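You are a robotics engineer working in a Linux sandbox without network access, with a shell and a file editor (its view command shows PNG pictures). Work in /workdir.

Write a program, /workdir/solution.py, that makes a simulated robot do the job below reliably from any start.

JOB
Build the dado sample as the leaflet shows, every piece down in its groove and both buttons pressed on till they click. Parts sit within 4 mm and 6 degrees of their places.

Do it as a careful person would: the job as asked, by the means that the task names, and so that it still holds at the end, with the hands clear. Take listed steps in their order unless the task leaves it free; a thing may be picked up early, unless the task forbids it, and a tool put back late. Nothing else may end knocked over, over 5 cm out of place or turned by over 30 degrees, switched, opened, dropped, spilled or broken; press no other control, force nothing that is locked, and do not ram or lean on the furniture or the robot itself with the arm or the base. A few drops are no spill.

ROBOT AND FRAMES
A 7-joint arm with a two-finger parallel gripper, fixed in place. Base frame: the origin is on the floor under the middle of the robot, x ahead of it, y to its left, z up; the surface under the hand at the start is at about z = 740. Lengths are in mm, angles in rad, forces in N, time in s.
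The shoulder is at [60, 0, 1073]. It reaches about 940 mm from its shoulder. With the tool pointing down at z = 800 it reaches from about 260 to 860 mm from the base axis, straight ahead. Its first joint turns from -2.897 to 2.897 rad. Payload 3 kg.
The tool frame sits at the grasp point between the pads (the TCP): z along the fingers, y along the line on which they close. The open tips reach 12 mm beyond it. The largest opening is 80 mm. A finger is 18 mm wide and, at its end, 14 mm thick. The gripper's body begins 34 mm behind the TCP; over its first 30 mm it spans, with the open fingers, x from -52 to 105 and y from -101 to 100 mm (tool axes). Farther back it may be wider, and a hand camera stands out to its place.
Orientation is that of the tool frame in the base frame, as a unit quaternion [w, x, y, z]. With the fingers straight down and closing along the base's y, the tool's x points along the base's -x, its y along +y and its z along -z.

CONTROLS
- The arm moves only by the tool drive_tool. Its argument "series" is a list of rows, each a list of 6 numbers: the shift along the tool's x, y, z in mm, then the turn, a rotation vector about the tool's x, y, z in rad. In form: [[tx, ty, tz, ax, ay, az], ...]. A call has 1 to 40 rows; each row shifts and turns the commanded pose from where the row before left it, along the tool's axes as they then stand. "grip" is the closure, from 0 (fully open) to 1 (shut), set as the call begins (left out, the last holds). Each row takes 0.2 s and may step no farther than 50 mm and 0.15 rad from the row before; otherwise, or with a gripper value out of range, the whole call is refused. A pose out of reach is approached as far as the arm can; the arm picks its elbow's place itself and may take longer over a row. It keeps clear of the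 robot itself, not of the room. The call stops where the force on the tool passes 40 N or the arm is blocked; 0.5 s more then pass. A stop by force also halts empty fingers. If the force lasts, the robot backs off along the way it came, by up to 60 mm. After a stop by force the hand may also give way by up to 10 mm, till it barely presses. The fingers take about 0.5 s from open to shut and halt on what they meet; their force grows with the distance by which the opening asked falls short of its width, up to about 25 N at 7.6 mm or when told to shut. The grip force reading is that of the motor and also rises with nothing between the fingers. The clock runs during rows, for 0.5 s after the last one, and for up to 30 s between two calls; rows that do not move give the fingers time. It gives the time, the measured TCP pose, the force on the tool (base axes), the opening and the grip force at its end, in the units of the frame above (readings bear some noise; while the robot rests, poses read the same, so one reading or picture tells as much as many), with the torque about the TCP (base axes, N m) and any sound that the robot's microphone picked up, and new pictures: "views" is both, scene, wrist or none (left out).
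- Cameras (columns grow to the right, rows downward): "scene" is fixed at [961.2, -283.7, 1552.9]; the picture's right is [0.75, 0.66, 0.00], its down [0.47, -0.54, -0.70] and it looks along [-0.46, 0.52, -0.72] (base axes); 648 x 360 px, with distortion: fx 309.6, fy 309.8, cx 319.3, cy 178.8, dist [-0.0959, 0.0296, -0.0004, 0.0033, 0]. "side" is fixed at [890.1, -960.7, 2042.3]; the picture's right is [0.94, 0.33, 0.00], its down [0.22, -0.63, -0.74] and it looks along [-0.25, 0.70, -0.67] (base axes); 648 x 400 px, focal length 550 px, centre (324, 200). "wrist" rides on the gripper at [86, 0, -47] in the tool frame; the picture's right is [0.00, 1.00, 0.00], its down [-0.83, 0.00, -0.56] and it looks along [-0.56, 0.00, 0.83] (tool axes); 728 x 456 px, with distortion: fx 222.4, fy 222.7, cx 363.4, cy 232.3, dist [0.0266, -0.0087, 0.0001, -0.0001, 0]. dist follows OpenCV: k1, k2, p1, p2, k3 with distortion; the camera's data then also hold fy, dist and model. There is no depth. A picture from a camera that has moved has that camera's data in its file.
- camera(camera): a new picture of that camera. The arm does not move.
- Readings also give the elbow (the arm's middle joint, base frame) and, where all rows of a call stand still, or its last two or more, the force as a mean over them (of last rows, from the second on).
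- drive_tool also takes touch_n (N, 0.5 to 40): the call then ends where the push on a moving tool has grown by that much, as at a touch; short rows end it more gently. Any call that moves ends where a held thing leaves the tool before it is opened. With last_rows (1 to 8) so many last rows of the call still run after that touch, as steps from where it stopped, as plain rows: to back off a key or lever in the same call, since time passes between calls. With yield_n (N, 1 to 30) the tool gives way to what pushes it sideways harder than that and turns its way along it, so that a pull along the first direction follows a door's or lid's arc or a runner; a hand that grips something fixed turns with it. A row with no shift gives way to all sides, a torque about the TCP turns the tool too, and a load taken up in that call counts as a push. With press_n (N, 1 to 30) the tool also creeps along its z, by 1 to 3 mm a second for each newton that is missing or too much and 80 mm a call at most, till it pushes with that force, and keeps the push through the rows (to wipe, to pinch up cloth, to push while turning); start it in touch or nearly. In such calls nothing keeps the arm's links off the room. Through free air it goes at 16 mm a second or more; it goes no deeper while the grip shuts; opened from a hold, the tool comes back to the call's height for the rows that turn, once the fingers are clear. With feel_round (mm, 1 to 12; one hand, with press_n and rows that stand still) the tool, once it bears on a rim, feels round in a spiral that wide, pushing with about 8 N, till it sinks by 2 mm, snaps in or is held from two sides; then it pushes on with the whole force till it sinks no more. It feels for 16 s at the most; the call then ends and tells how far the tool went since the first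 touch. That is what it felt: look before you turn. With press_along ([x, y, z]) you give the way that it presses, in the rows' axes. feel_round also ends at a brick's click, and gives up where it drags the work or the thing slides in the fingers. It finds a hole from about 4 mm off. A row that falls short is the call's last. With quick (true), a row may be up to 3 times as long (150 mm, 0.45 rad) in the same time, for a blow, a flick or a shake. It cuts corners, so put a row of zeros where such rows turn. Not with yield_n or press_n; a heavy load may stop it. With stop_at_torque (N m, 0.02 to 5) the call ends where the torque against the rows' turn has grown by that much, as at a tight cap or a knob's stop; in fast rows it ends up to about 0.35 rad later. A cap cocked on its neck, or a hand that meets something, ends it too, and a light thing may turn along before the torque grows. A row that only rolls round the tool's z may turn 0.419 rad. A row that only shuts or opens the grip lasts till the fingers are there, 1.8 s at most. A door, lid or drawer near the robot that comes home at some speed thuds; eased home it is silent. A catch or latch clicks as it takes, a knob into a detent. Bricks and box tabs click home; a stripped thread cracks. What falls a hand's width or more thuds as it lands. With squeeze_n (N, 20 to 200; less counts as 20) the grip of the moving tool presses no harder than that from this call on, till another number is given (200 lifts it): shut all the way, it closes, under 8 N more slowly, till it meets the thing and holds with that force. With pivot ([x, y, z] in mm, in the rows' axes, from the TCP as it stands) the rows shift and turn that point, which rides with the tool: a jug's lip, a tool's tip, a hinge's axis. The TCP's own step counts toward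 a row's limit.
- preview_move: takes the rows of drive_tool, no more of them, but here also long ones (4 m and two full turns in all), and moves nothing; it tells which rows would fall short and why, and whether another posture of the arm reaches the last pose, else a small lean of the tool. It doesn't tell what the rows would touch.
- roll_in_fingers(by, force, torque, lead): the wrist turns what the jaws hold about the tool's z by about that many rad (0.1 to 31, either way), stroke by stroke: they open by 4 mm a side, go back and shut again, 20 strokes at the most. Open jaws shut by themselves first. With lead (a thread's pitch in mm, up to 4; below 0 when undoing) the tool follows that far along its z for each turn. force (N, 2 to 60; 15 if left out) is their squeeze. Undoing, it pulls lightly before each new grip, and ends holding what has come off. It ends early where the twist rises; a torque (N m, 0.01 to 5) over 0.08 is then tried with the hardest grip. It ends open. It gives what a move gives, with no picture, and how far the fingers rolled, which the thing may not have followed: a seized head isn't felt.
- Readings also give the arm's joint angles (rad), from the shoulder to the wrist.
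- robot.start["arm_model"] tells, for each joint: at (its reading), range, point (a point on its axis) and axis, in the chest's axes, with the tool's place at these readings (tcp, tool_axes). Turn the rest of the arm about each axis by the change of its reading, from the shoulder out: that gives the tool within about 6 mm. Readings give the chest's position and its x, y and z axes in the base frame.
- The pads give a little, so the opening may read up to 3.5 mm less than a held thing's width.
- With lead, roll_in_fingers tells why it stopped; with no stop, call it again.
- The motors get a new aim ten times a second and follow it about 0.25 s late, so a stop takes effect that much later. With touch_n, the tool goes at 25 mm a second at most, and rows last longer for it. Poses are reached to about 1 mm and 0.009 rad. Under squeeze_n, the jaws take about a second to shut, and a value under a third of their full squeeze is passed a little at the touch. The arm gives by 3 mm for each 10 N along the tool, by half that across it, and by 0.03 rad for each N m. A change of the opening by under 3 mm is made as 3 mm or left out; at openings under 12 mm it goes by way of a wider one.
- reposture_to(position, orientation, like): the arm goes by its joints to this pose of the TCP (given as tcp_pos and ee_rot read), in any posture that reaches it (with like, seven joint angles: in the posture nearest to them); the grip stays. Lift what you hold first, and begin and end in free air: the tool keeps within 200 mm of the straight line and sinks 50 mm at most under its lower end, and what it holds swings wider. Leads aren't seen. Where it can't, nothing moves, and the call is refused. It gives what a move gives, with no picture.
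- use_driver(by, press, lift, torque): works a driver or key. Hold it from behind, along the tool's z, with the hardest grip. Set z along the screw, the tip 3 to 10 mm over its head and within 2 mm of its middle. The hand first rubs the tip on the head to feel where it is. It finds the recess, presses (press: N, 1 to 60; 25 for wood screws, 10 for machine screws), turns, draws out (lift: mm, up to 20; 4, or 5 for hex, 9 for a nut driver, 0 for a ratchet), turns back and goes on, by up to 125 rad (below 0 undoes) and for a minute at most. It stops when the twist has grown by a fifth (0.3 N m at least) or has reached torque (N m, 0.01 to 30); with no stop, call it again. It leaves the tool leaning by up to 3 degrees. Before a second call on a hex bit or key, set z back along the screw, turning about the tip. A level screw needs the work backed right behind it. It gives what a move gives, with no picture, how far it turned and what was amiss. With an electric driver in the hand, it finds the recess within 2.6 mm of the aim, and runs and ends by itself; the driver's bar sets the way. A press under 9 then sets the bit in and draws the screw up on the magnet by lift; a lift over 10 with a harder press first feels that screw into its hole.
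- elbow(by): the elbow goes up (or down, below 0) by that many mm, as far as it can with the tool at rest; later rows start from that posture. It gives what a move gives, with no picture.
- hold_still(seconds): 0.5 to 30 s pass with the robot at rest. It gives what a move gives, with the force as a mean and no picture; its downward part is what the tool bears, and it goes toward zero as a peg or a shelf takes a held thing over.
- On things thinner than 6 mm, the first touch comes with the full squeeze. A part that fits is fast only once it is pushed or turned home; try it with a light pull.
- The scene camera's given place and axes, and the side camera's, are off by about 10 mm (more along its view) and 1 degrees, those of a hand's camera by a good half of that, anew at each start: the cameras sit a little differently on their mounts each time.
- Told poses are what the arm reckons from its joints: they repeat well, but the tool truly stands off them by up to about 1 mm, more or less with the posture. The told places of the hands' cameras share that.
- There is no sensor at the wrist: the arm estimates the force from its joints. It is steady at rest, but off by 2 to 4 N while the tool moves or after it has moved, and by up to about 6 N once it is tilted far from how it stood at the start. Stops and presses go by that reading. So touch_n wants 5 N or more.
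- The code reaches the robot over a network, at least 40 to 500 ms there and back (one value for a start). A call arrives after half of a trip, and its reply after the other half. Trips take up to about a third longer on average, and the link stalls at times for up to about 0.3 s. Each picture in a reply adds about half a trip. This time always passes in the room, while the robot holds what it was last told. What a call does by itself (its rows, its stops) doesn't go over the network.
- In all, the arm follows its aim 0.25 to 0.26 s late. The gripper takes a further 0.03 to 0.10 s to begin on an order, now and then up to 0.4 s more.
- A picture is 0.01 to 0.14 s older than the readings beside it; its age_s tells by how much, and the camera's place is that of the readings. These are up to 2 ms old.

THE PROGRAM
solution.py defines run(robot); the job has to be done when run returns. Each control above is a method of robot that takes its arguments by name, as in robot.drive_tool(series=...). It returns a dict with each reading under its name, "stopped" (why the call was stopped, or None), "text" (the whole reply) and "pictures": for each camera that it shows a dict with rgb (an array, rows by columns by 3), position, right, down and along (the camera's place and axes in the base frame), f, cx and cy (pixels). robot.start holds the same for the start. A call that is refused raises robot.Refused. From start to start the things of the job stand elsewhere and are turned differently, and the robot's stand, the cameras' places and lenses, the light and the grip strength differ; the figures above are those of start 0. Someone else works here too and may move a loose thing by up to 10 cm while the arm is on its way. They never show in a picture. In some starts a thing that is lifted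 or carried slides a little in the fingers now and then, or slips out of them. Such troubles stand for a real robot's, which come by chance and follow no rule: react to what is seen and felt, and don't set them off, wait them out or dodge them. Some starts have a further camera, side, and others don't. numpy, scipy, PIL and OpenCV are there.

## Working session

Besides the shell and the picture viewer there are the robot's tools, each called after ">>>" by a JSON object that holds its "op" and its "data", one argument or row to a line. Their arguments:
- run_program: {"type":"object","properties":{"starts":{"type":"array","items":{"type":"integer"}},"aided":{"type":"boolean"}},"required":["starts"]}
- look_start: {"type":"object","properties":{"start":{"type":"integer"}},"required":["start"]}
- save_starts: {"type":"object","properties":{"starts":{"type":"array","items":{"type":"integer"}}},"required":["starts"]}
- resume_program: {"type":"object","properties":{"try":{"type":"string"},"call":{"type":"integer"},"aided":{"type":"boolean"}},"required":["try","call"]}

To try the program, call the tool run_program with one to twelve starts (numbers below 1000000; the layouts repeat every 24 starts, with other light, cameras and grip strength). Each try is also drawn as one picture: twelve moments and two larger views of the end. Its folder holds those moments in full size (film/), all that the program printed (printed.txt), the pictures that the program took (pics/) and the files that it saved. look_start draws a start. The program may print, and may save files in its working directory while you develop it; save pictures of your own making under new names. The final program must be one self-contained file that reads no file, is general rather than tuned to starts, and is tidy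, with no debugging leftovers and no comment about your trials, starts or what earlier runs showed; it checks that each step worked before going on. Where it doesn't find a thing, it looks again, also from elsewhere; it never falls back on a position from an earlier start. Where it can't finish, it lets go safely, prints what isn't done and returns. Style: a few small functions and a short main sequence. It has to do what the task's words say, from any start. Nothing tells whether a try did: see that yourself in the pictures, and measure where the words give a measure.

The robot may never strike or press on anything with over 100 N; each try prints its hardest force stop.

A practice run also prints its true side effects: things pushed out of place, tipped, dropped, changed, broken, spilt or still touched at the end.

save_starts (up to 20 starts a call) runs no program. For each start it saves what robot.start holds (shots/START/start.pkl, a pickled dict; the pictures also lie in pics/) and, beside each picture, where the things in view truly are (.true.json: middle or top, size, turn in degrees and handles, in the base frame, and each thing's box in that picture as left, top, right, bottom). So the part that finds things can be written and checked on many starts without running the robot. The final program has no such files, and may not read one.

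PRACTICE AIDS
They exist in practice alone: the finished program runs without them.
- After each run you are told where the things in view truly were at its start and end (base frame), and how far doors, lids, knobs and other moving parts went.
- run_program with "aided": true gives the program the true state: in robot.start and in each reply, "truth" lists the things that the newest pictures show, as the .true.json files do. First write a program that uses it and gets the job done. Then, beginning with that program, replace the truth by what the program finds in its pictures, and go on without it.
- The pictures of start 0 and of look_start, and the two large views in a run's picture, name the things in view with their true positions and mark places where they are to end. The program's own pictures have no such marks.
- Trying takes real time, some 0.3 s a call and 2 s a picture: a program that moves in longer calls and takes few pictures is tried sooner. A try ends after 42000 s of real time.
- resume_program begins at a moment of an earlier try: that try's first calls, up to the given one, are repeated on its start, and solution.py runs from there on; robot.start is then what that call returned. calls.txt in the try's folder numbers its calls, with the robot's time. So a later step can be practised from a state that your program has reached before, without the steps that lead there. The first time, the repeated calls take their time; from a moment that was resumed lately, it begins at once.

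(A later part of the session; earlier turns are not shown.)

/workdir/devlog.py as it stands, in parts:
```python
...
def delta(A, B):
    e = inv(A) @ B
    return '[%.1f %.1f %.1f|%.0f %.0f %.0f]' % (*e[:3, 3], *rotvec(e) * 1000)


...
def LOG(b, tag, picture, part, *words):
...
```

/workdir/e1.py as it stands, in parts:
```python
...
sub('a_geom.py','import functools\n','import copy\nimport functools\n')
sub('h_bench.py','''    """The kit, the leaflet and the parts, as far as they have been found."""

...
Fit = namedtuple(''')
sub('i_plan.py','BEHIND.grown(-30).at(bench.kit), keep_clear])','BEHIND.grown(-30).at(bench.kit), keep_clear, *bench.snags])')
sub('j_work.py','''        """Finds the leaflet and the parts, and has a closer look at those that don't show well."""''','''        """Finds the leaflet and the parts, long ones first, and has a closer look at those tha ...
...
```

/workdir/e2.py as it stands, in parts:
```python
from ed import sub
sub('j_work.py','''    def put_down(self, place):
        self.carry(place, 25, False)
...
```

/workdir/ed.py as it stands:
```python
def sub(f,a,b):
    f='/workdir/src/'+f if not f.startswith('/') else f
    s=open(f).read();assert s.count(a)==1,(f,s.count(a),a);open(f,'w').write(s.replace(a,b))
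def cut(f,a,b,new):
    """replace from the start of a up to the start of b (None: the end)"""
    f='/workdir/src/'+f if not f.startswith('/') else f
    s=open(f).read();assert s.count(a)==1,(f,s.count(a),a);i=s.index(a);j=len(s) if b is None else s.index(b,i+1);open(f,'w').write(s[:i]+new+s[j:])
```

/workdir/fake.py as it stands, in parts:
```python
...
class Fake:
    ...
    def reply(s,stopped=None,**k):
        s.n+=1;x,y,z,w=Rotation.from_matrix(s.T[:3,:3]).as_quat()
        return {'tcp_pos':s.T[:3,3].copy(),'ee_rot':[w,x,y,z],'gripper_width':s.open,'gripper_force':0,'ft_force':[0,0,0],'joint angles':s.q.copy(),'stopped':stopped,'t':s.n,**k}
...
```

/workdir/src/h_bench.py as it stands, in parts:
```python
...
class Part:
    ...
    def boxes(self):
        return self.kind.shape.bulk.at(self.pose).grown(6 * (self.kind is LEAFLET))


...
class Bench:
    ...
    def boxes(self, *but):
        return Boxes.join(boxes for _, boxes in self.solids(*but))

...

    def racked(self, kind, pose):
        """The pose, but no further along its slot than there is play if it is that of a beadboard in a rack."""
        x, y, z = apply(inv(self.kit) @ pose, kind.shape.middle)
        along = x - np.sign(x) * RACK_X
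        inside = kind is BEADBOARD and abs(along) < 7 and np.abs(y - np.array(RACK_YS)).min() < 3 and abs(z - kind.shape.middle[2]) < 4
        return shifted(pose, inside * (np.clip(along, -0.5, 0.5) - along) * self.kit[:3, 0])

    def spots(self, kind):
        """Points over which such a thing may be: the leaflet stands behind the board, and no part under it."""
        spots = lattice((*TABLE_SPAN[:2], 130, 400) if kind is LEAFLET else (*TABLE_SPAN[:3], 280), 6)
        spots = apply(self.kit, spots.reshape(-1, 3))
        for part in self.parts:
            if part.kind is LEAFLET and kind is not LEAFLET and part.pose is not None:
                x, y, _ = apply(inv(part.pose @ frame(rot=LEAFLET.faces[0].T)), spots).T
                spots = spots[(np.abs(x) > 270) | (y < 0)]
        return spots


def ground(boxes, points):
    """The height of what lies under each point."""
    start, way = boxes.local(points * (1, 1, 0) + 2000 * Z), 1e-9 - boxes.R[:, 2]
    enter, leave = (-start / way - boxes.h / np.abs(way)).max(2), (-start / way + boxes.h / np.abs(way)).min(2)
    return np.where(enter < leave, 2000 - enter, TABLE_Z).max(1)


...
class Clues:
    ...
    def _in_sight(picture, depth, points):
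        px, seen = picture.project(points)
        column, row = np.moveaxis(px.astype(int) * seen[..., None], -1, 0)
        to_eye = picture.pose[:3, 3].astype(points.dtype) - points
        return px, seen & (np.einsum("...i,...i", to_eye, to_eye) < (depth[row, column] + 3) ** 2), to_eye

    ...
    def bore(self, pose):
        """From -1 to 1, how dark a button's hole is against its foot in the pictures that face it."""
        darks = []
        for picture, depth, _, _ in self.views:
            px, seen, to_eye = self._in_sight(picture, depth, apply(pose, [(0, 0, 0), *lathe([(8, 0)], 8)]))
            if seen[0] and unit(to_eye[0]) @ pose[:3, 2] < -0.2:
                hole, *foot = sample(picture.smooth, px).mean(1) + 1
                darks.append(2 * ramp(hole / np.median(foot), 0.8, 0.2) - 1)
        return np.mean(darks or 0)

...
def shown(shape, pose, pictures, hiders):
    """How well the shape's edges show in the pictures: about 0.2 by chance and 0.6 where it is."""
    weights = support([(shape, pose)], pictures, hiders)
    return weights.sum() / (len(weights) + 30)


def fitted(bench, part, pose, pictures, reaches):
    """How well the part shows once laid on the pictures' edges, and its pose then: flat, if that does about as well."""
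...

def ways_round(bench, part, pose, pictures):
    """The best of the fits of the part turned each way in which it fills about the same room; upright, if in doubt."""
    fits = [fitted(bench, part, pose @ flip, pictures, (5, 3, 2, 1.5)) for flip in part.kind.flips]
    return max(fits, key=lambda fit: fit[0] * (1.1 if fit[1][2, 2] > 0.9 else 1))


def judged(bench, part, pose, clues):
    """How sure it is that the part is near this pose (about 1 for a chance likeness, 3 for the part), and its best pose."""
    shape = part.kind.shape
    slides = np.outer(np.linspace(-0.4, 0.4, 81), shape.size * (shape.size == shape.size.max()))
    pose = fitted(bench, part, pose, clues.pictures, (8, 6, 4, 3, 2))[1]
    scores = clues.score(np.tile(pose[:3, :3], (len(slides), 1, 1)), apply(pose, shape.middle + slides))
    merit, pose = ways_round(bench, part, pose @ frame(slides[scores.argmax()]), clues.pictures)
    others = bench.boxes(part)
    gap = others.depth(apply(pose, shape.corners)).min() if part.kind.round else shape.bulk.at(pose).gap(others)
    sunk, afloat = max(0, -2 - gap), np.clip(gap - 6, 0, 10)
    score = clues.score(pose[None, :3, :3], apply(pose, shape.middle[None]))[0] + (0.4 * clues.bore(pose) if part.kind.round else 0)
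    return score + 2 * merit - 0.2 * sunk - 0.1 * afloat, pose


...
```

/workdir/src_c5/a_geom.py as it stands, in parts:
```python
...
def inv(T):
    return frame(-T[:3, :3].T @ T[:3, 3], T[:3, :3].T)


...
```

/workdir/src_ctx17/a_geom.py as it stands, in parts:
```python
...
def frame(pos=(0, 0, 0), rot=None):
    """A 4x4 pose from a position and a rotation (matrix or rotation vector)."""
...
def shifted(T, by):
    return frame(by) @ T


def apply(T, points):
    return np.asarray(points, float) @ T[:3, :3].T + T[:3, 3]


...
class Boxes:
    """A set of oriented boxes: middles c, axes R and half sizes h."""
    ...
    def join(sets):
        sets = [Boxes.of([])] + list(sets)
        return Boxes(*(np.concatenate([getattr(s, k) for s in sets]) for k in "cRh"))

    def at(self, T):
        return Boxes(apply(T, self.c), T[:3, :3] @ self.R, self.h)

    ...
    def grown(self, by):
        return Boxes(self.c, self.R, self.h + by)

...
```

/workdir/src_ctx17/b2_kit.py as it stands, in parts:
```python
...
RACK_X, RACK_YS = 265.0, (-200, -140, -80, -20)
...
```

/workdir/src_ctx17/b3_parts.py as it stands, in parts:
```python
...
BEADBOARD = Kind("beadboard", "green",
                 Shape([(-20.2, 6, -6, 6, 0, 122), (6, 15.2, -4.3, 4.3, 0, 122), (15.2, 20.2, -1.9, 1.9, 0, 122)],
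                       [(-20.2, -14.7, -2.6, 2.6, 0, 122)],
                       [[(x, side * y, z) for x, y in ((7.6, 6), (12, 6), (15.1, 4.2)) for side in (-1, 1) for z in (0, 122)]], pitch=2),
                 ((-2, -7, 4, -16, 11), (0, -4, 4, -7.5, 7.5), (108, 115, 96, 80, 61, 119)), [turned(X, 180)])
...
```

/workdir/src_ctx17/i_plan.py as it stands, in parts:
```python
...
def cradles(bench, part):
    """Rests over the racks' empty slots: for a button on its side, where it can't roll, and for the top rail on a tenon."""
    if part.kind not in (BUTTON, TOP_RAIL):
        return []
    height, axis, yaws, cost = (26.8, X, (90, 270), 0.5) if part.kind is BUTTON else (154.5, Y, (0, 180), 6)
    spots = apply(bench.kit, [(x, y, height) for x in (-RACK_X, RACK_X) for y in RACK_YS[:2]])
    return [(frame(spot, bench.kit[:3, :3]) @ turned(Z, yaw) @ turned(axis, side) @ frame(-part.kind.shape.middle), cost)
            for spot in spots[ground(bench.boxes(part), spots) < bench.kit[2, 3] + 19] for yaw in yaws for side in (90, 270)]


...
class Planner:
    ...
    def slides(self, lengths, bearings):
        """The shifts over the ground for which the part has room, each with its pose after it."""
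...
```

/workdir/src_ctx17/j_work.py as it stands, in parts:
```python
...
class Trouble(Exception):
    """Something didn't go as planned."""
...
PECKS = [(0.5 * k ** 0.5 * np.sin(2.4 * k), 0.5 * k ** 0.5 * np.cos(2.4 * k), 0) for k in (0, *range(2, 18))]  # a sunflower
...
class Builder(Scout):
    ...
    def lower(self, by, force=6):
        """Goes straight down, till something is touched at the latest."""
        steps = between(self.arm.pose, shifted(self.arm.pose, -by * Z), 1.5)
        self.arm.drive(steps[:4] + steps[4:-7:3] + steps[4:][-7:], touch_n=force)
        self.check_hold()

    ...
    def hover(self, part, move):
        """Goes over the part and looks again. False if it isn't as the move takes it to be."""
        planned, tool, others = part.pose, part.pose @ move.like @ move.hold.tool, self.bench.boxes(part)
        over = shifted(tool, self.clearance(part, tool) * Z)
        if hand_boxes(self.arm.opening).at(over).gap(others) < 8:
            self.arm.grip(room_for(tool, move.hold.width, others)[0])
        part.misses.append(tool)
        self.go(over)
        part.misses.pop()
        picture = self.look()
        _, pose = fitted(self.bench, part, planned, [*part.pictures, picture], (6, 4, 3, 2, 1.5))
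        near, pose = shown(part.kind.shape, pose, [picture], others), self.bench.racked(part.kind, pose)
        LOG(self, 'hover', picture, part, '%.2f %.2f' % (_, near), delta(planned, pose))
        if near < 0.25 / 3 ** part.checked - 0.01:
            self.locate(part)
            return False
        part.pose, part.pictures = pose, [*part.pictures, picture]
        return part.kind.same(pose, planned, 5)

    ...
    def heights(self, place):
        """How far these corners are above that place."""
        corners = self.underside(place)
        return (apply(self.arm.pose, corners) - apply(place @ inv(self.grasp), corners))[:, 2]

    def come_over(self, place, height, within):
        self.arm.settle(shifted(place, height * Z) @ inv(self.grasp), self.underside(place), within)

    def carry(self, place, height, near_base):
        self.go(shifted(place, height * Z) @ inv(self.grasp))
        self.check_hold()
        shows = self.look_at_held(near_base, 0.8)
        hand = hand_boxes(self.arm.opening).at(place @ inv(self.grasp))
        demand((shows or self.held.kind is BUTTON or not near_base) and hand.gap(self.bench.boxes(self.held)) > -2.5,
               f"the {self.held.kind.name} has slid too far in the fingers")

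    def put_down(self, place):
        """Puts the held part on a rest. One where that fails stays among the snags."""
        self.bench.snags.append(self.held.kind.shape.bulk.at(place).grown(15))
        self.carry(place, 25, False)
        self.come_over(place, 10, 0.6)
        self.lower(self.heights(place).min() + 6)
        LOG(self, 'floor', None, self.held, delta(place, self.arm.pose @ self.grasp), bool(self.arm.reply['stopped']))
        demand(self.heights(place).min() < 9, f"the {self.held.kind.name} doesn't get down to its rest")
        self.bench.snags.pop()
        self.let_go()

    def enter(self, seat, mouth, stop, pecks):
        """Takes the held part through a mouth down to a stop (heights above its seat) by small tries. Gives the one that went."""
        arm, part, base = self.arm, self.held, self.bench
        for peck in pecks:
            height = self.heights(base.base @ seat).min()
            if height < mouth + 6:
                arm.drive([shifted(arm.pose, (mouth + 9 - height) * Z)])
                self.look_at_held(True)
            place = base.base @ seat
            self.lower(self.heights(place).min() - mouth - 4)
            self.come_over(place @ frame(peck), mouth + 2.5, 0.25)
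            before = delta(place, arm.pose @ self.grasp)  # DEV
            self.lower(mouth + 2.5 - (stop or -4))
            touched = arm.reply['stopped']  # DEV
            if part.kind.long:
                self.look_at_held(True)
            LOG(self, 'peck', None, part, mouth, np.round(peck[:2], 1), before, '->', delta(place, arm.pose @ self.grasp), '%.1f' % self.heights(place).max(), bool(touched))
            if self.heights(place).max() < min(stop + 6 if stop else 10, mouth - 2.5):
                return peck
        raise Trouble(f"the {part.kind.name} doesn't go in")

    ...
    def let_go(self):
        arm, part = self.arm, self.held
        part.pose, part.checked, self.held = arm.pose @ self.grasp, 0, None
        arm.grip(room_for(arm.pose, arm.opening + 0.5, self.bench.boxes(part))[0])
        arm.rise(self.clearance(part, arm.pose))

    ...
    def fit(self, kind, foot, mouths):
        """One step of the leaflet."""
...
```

```bash
cd /workdir && grep "plan beadb\|floor beadb" runs/044_start80/log.txt | head -12 | cut -c1-120; cat mkres.py; python - <<'E'
from ed import sub,cut
cut('h_bench.py','    def racked(self','    def spots(self','')
sub('j_work.py','''        near, pose = shown(part.kind.shape, pose, [picture], others), self.bench.racked(part.kind, pose)
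''','''        near, along = shown(part.kind.shape, pose, [picture], others), (inv(planned) @ pose)[0, 3]
        if part.kind is BEADBOARD and abs(along) < 7:  # seen edge on, it hardly shows how far off it is
            pose = pose @ frame((np.clip(along, -0.6, 0.6) - along) * X)
''')
cut('j_work.py','    def put_down(self','    def enter(self','''    def put_down(self, place):
        """Puts the held part on a rest, feeling for the slot with a rail on end. A rest where that fails stays among the snags."""
        kind = self.held.kind
        pecks, slack = (PECKS, 4) if kind.long and abs(place[2, 0]) > 0.9 else (PECKS[:1], 9)
        self.bench.snags.append(kind.shape.bulk.at(place).grown(15))
        self.carry(place, 25, False)
        for peck in pecks:
            self.come_over(shifted(place, 1.6 * np.array(peck)), 12, 0.6)
            self.lower(self.heights(place).min() + 6)
            LOG(self, 'floor', None, self.held, delta(place, self.arm.pose @ self.grasp), bool(self.arm.reply['stopped']))
            if self.heights(place).min() < slack:
                self.bench.snags.pop()
                return self.let_go()
        raise Trouble(f"the {kind.name} doesn't get down to its rest")

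''')
sub('i_plan.py','''            for spot in spots[ground(bench.boxes(part), spots) < bench.kit[2, 3] + 19] for yaw in yaws for side in (90, 270)]''',
'''            for spot in spots[free] for yaw in yaws for side in (90, 270)]''')
sub('i_plan.py','''for x in (-RACK_X, RACK_X) for y in RACK_YS[:2]])
''','''for x in (-RACK_X, RACK_X) for y in RACK_YS[:2]])
    free = ground(Boxes.join([bench.boxes(part), *bench.snags]), spots) < bench.kit[2, 3] + 19
''')
sub('h_bench.py','''def ways_round(bench, part, pose, pictures):''','''def ways_round(bench, part, pose, clues):''')
sub('h_bench.py','''    fits = [fitted(bench, part, pose @ flip, pictures, (5, 3, 2, 1.5)) for flip in part.kind.flips]
    return max(fits, key=lambda fit: fit[0] * (1.1 if fit[1][2, 2] > 0.9 else 1))''','''    fits = [fitted(bench, part, pose @ flip, clues.pictures, (5, 3, 2, 1.5)) for flip in part.kind.flips]
    return max(fits, key=lambda fit: fit[0] * (1.1 if fit[1][2, 2] > 0.9 else 1) + 0.15 * clues.bore(fit[1]))''')
sub('h_bench.py','''frame(slides[scores.argmax()]), clues.pictures)''','''frame(slides[scores.argmax()]), clues)''')
sub('h_bench.py','''(0.4 * clues.bore(pose) if part.kind.round else 0)''','''0.4 * clues.bore(pose)''')
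sub('h_bench.py','''        for picture, depth, _, _ in self.views:
            px, seen, to_eye = self._in_sight(picture, depth, apply(pose, [(0''','''        for picture, depth, _, _ in self.views * self.kind.round:
            px, seen, to_eye = self._in_sight(picture, depth, apply(pose, [(0''')
E
pkill -f t90.py; ./build.sh devlog.py tmain.py; grep -n "ways_round" *.py | grep -v "solution\|final" | head -3; S=6 C=3 W=22 python sh.py 044_start89:114 044_start89:115 044_start89:116 044_start89:114:none 044_start89:115:none 044_start89:116:none; export OMP_NUM_THREADS=1; (python t90.py 0 > o1.txt 2>&1 &); (python t90.py 1 > o2.txt 2>&1 &)
```

```text
 879  548    plan beadb lean 0/0 gap 12.0/12.0 at [  0.   0. 111.] w40 @(-452,-156,49) tilt 0 yaw -90
 908  587    floor beadb [0.2 -0.6 -0.1|3 1 -4] True
1022  721    plan beadb lean -20/-20 gap 11.0/12.0 at [ -3.   0. 111.] w12 @(-356,-132,61) tilt 0 yaw -60
1064  770    floor beadb [-0.3 0.1 0.4|-1 5 0] True
1197  916    plan beadb lean 0/0 gap 12.0/3.0 at [  4.   0. 118.] w12 @(-126,1,79) tilt 0 yaw -0
1277  992    plan beadb lean 0/0 gap 11.0/7.0 at [ -2.   0. 111.] w12 @(-89,0,79) tilt 0 yaw 0
1335 1044    plan beadb lean 0/0 gap 12.0/12.0 at [ -2.   0. 111.] w12 @(-54,0,79) tilt 0 yaw 0
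1397 1089    plan beadb lean -35/-35 gap -22.1/12.0 at [  0.  -2. 110.] w40 VIA @(-156,-164,61) tilt 0 yaw 30 BLOCKED by
1400 1089    plan beadb lean 0/0 gap 12.0/12.0 at [  0.  -0. 111.] w40 @(-388,-204,61) tilt 0 yaw 30
1435 1128    floor beadb [0.4 -0.1 0.1|-1 -1 3] True
1439 1130    plan beadb lean -35/-35 gap 9.1/12.0 at [  0.  -2. 110.] w40 VIA @(-156,-164,61) tilt 0 yaw 30
1470 1162    floor beadb [0.8 -0.0 0.9|-1 -5 -4] True
# mkres.py RUN N [stepindex] -> resume.py ; prints the call to resume from. Record N must be taken with an empty hand.
from rec import *
import base64
run,n=sys.argv[1],int(sys.argv[2]);r=dict(records(run)[n]);r.pop('picture')
d=glob.glob(f'/workdir/runs/{run}*')[0];s=int(d.split('start')[1].split('_')[0])
st=pickle.load(open(f'/workdir/shots/{s}/start.pkl','rb'))
for k in list(st['pictures']):
    if k!='wrist': del st['pictures'][k]
st['pictures']['wrist'].pop('rgb');st.pop('truth',None)
if r['tag']=='after': a,T,_=r['parts'][r['part']];r['parts'][r['part']]=(a,T,True)
call=r.get('n') or [int(l.split()[0]) for l in open(d+'/calls.txt') if float(l.split()[1])<=r['t']+0.05][-1]
open('resume.py','w').write(f'''

import base64
def begin(robot):
    r, st = pickle.loads(base64.b64decode({base64.b64encode(pickle.dumps((r,st)))!r}))
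    now, robot.start, robot.n = robot.start, st, {call}
    B = Builder.__new__(Builder); B.arm = Arm(robot); B.held = B.gripped = B.grasp = None
    B.arm.mount, B.arm.drift = r['mount'], r['drift']
    B.arm.reply = robot.hold_still(seconds=0.5)
    b = B.bench = Bench.__new__(Bench); b.kit, b.board_colour, b.base, b.parts = r['kit'], r['board'], r['base'], []; b.snags = []
    K = {{k.name: k for k in (LEAFLET, CHAIR_RAIL, SKIRTING, TOP_RAIL, SHOE, POST, PLINTH, BUTTON, BEADBOARD)}}
    for n, T, s in r['parts']:
        b.parts.append(Part(K[n], T)); b.parts[-1].seated = s
    return B
''')
print('resume_program try',os.path.basename(d),'call',call,'seated',sum(p[2] for p in r['parts']))
t12.py:8:        shown,pose=ways_round(b,p,fitted(b,p,frame(t['centre'],R[k])@frame(-p.kind.shape.middle),P,(6,4,3,2))[1],P)[0]
```

View /workdir/v/z.png

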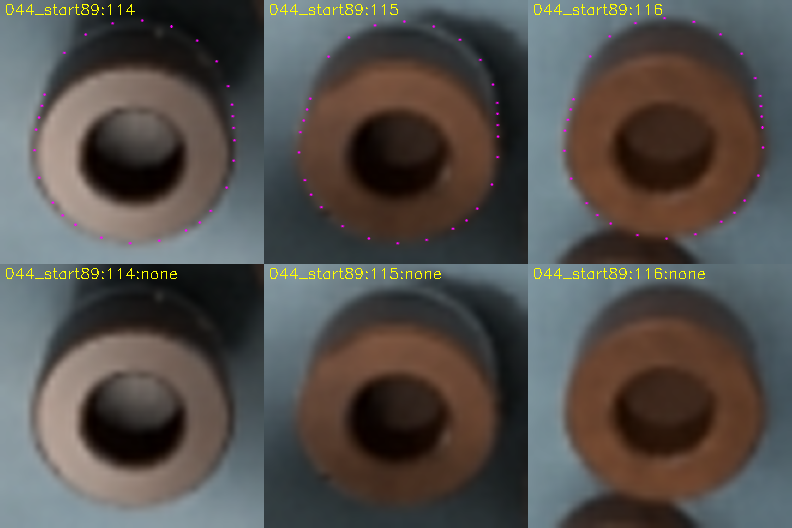

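>>> {"op": "save_starts", "data": {
  "starts": [90,83]
}}

```text
shots/90: start.pkl, pics/000_scene.true.json, pics/000_wrist.true.json, pics/000_side.true.json
shots/83: start.pkl, pics/000_scene.true.json, pics/000_wrist.true.json, pics/000_side.true.json
```

```bash
cd /workdir && ps aux | grep -E "python" | head; tail -n 5 o1.txt o2.txt; wc -l src/*
```

```text
agent    21824  0.0  0.0   4320  2680 ?        S    00:59   0:00 grep -E python
==> o1.txt <==

==> o2.txt <==
   130 src/a_geom.py
    23 src/b2_kit.py
    90 src/b3_parts.py
    88 src/b_shapes.py
   102 src/c_arm.py
   179 src/e_vision.py
    29 src/f_find.py
   126 src/g_arm.py
   413 src/h_bench.py
   274 src/i_plan.py
   519 src/j_work.py
    18 src/k_main.py
  1991 total
```

```bash
cd /workdir && diff -r src_ctx17 src; cat t95.py; cat t90.py; cat t100.py
```

```text
diff -r src_ctx17/h_bench.py src/h_bench.py
81,87d80
<     def racked(self, kind, pose):
<         """The pose, but no further along its slot than there is play if it is that of a beadboard in a rack."""
<         x, y, z = apply(inv(self.kit) @ pose, kind.shape.middle)
<         along = x - np.sign(x) * RACK_X
<         inside = kind is BEADBOARD and abs(along) < 7 and np.abs(y - np.array(RACK_YS)).min() < 3 and abs(z - kind.shape.middle[2]) < 4
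<         return shifted(pose, inside * (np.clip(along, -0.5, 0.5) - along) * self.kit[:3, 0])
< 
201a195,204
>     def bore(self, pose):
>         """From -1 to 1, how dark a button's hole is against its foot in the pictures that face it."""
>         darks = []
>         for picture, depth, _, _ in self.views * self.kind.round:
>             px, seen, to_eye = self._in_sight(picture, depth, apply(pose, [(0, 0, 0), *lathe([(8, 0)], 8)]))
>             if seen[0] and unit(to_eye[0]) @ pose[:3, 2] < -0.2:
>                 hole, *foot = sample(picture.smooth, px).mean(1) + 1
>                 darks.append(2 * ramp(hole / np.median(foot), 0.8, 0.2) - 1)
>         return np.mean(darks or 0)
> 
327c330
< def ways_round(bench, part, pose, pictures):
---
> def ways_round(bench, part, pose, clues):
329,330c332,333
<     fits = [fitted(bench, part, pose @ flip, pictures, (5, 3, 2, 1.5)) for flip in part.kind.flips]
<     return max(fits, key=lambda fit: fit[0] * (1.1 if fit[1][2, 2] > 0.9 else 1))
---
>     fits = [fitted(bench, part, pose @ flip, clues.pictures, (5, 3, 2, 1.5)) for flip in part.kind.flips]
>     return max(fits, key=lambda fit: fit[0] * (1.1 if fit[1][2, 2] > 0.9 else 1) + 0.15 * clues.bore(fit[1]))
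339c342
<     merit, pose = ways_round(bench, part, pose @ frame(slides[scores.argmax()]), clues.pictures)
---
>     merit, pose = ways_round(bench, part, pose @ frame(slides[scores.argmax()]), clues)
343c346,347
<     return clues.score(pose[None, :3, :3], apply(pose, shape.middle[None]))[0] + 2 * merit - 0.2 * sunk - 0.1 * afloat, pose
---
>     score = clues.score(pose[None, :3, :3], apply(pose, shape.middle[None]))[0] + 0.4 * clues.bore(pose)
>     return score + 2 * merit - 0.2 * sunk - 0.1 * afloat, pose
diff -r src_ctx17/i_plan.py src/i_plan.py
80a81
>     free = ground(Boxes.join([bench.boxes(part), *bench.snags]), spots) < bench.kit[2, 3] + 19
82c83
<             for spot in spots[ground(bench.boxes(part), spots) < bench.kit[2, 3] + 19] for yaw in yaws for side in (90, 270)]
---
>             for spot in spots[free] for yaw in yaws for side in (90, 270)]
diff -r src_ctx17/j_work.py src/j_work.py
214c214,216
<         near, pose = shown(part.kind.shape, pose, [picture], others), self.bench.racked(part.kind, pose)
---
>         near, along = shown(part.kind.shape, pose, [picture], others), (inv(planned) @ pose)[0, 3]
>         if part.kind is BEADBOARD and abs(along) < 7:  # seen edge on, it hardly shows how far off it is
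>             pose = pose @ frame((np.clip(along, -0.6, 0.6) - along) * X)
264,265c266,269
<         """Puts the held part on a rest. One where that fails stays among the snags."""
<         self.bench.snags.append(self.held.kind.shape.bulk.at(place).grown(15))
---
>         """Puts the held part on a rest, feeling for the slot with a rail on end. A rest where that fails stays among the snags."""
>         kind = self.held.kind
>         pecks, slack = (PECKS, 4) if kind.long and abs(place[2, 0]) > 0.9 else (PECKS[:1], 9)
>         self.bench.snags.append(kind.shape.bulk.at(place).grown(15))
267,272c271,278
<         self.come_over(place, 10, 0.6)
<         self.lower(self.heights(place).min() + 6)
<         LOG(self, 'floor', None, self.held, delta(place, self.arm.pose @ self.grasp), bool(self.arm.reply['stopped']))
<         demand(self.heights(place).min() < 9, f"the {self.held.kind.name} doesn't get down to its rest")
<         self.bench.snags.pop()
<         self.let_go()
---
>         for peck in pecks:
>             self.come_over(shifted(place, 1.6 * np.array(peck)), 12, 0.6)
>             self.lower(self.heights(place).min() + 6)
>             LOG(self, 'floor', None, self.held, delta(place, self.arm.pose @ self.grasp), bool(self.arm.reply['stopped']))
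>             if self.heights(place).min() < slack:
>                 self.bench.snags.pop()
>                 return self.let_go()
>         raise Trouble(f"the {kind.name} doesn't get down to its rest")
from lib import *
D=sum((pickle.load(open(f'cache/buttons{k}.pkl','rb')) for k in (0,1)),[])
def fmt(r): return '%.1f@%s c%.2f e%.2f sh%.2f g%.0f v%.1f'%(r['s'],r['at'].round().astype(int),r['col'],r['edge'],r['shown'],r['gap'],r['views'])
B,O=[],[]
for d in D:
    rows=sorted(d['rows'],key=lambda r:-r['s']);best=rows[0]
    other=[r for r in rows if np.linalg.norm(r['at']-best['at'])>25];B.append(best['s']);O+=[r['s'] for r in other[:1]]
    if best['s']<1.75 or other and other[0]['s']>.8:
        print(d['run'].replace('_start','_'),d['n'],d['k'],'*' if np.linalg.norm(best['at']-d['logged'])>6 else ' ',fmt(best),'||',other and fmt(other[0]))
print(len(D),np.percentile(B,(10,25,50,90)),np.percentile(O,(50,90,99)))
# button candidates with score components for every recorded close look:  python t90.py HALF
from rec import *
out=[]
for d in sorted(glob.glob('runs/03[89]_start*')+glob.glob('runs/04[034]_start*'))[int(sys.argv[1])::2]:
    run=d[5:]
    if not os.path.exists(d+'/rec.pkl'): continue
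    R=records(run);S=[r for r in R if r['tag']=='survey'];S=[r for r in S if r['t']==S[0]['t']]
    P=[unpack(r)[0] for r in S];_,b,_=unpack(S[0]);colour=board_colour(b.kit,P)
    groups={}
    for n,r in enumerate(R):
        if r['tag']=='locate' and r['parts'][r['part']][0]=='button': groups.setdefault(r['t'],[]).append(n)
    for ns in groups.values():
        ps=[unpack(R[k])[0] for k in ns];_,b,part=unpack(R[ns[-1]]);b.board_colour=colour
        c=Clues(b,part,ps);logged=part.pose
        A=np.array([np.eye(3)-np.outer(p.pose[:3,2],p.pose[:3,2]) for p in ps]);was=np.linalg.lstsq(A.sum(0),sum(a@p.pose[:3,3] for a,p in zip(A,ps)),rcond=None)[0] if len(ps)>1 else part.middle
        spots=b.spots(BUTTON);spots=spots[np.linalg.norm((spots-was)[:,:2],axis=1)<170];poses=[logged]
        for _ in range(2):
            if not len(spots): break
            for T in candidates(b,part,c,spots):
                poses.append(T);spots=spots[np.abs(spots-apply(T,BUTTON.shape.middle))[:,:2].max(1)>25]
        rows=[]
        for T in poses:
            s,T=judged(b,part,T,c);Rm,m=T[None,:3,:3],apply(T,BUTTON.shape.middle[None])
            ins=(c.inside-c.shape.middle)@Rm.transpose(0,2,1)+m[:,None];o=b.boxes(part)
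            views=sum(c._in_sight(p,dep,ins[0])[1].mean() for p,dep,_,_ in c.views)
            rows.append(dict(s=s,T=inv(b.kit)@T,col=c.colour(ins.astype(np.float32)).mean(),edge=c.edges(Rm,m,c.rim)[0],spill=c.spill(Rm,m)[0],shown=shown(c.shape,T,ps,o),gap=o.depth(apply(T,c.shape.corners)).min(),views=views,bore=c.bore(T),at=apply(inv(b.kit),m[0])))
        out.append(dict(run=run,n=ns[-1],k=len(ns),was=apply(inv(b.kit),was),logged=apply(inv(b.kit),part.middle),rows=rows))
    pickle.dump(out,open(f'cache/buttons{sys.argv[1]}.pkl','wb'))
from rec import *
R=records('044_start83')
def hole(pics,T):
    out=[]
    for p in pics:
        cos=-T[:3,2]@unit(p.pose[:3,3]-T[:3,3])
        px,seen=p.project(apply(T,[(0,0,0)]+lathe([(8,0)],8)));v=sample(p.smooth,px).mean(1)
        out.append('%.2f'%(1-v[0]/np.median(v[1:])) if cos>.2 else '-')
    return out
for k,tilt in ((123,117),(133,117),(143,117),(148,90)):
    p,b,part=unpack(R[k]);pics=[unpack(R[j])[0] for j in (k-2,k-1,k)]
    prior=b.kit@frame((-265,-200,27))@turned(Z,90)@turned(X,tilt)@frame(-BUTTON.shape.middle)
    clues=Clues(b,part,pics)
    def w(T): 
        L=inv(b.kit)@T;return '%s %s merit %.2f score %.2f'%(np.round(apply(L,BUTTON.shape.middle)),np.round(L[:3,2],2),shown(BUTTON.shape,T,pics,b.boxes(part)),clues.score(T[None,:3,:3],apply(T,BUTTON.shape.middle[None]))[0])+str(hole(pics,T))
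    print(k,'found',w(part.pose))
    for name,T in (('found',part.pose),('prior',prior)):
        s,P=judged(b,part,T,clues);print('   ',name,'judged %.2f'%s,w(P))
    m,P=fitted(b,part,prior,pics,(8,6,4,3,2));print('    fitted %.2f'%m,w(P))
    m,P=fitted(b,part,prior,pics,(5,3,2,1.5));print('    fitted %.2f'%m,w(P))
```

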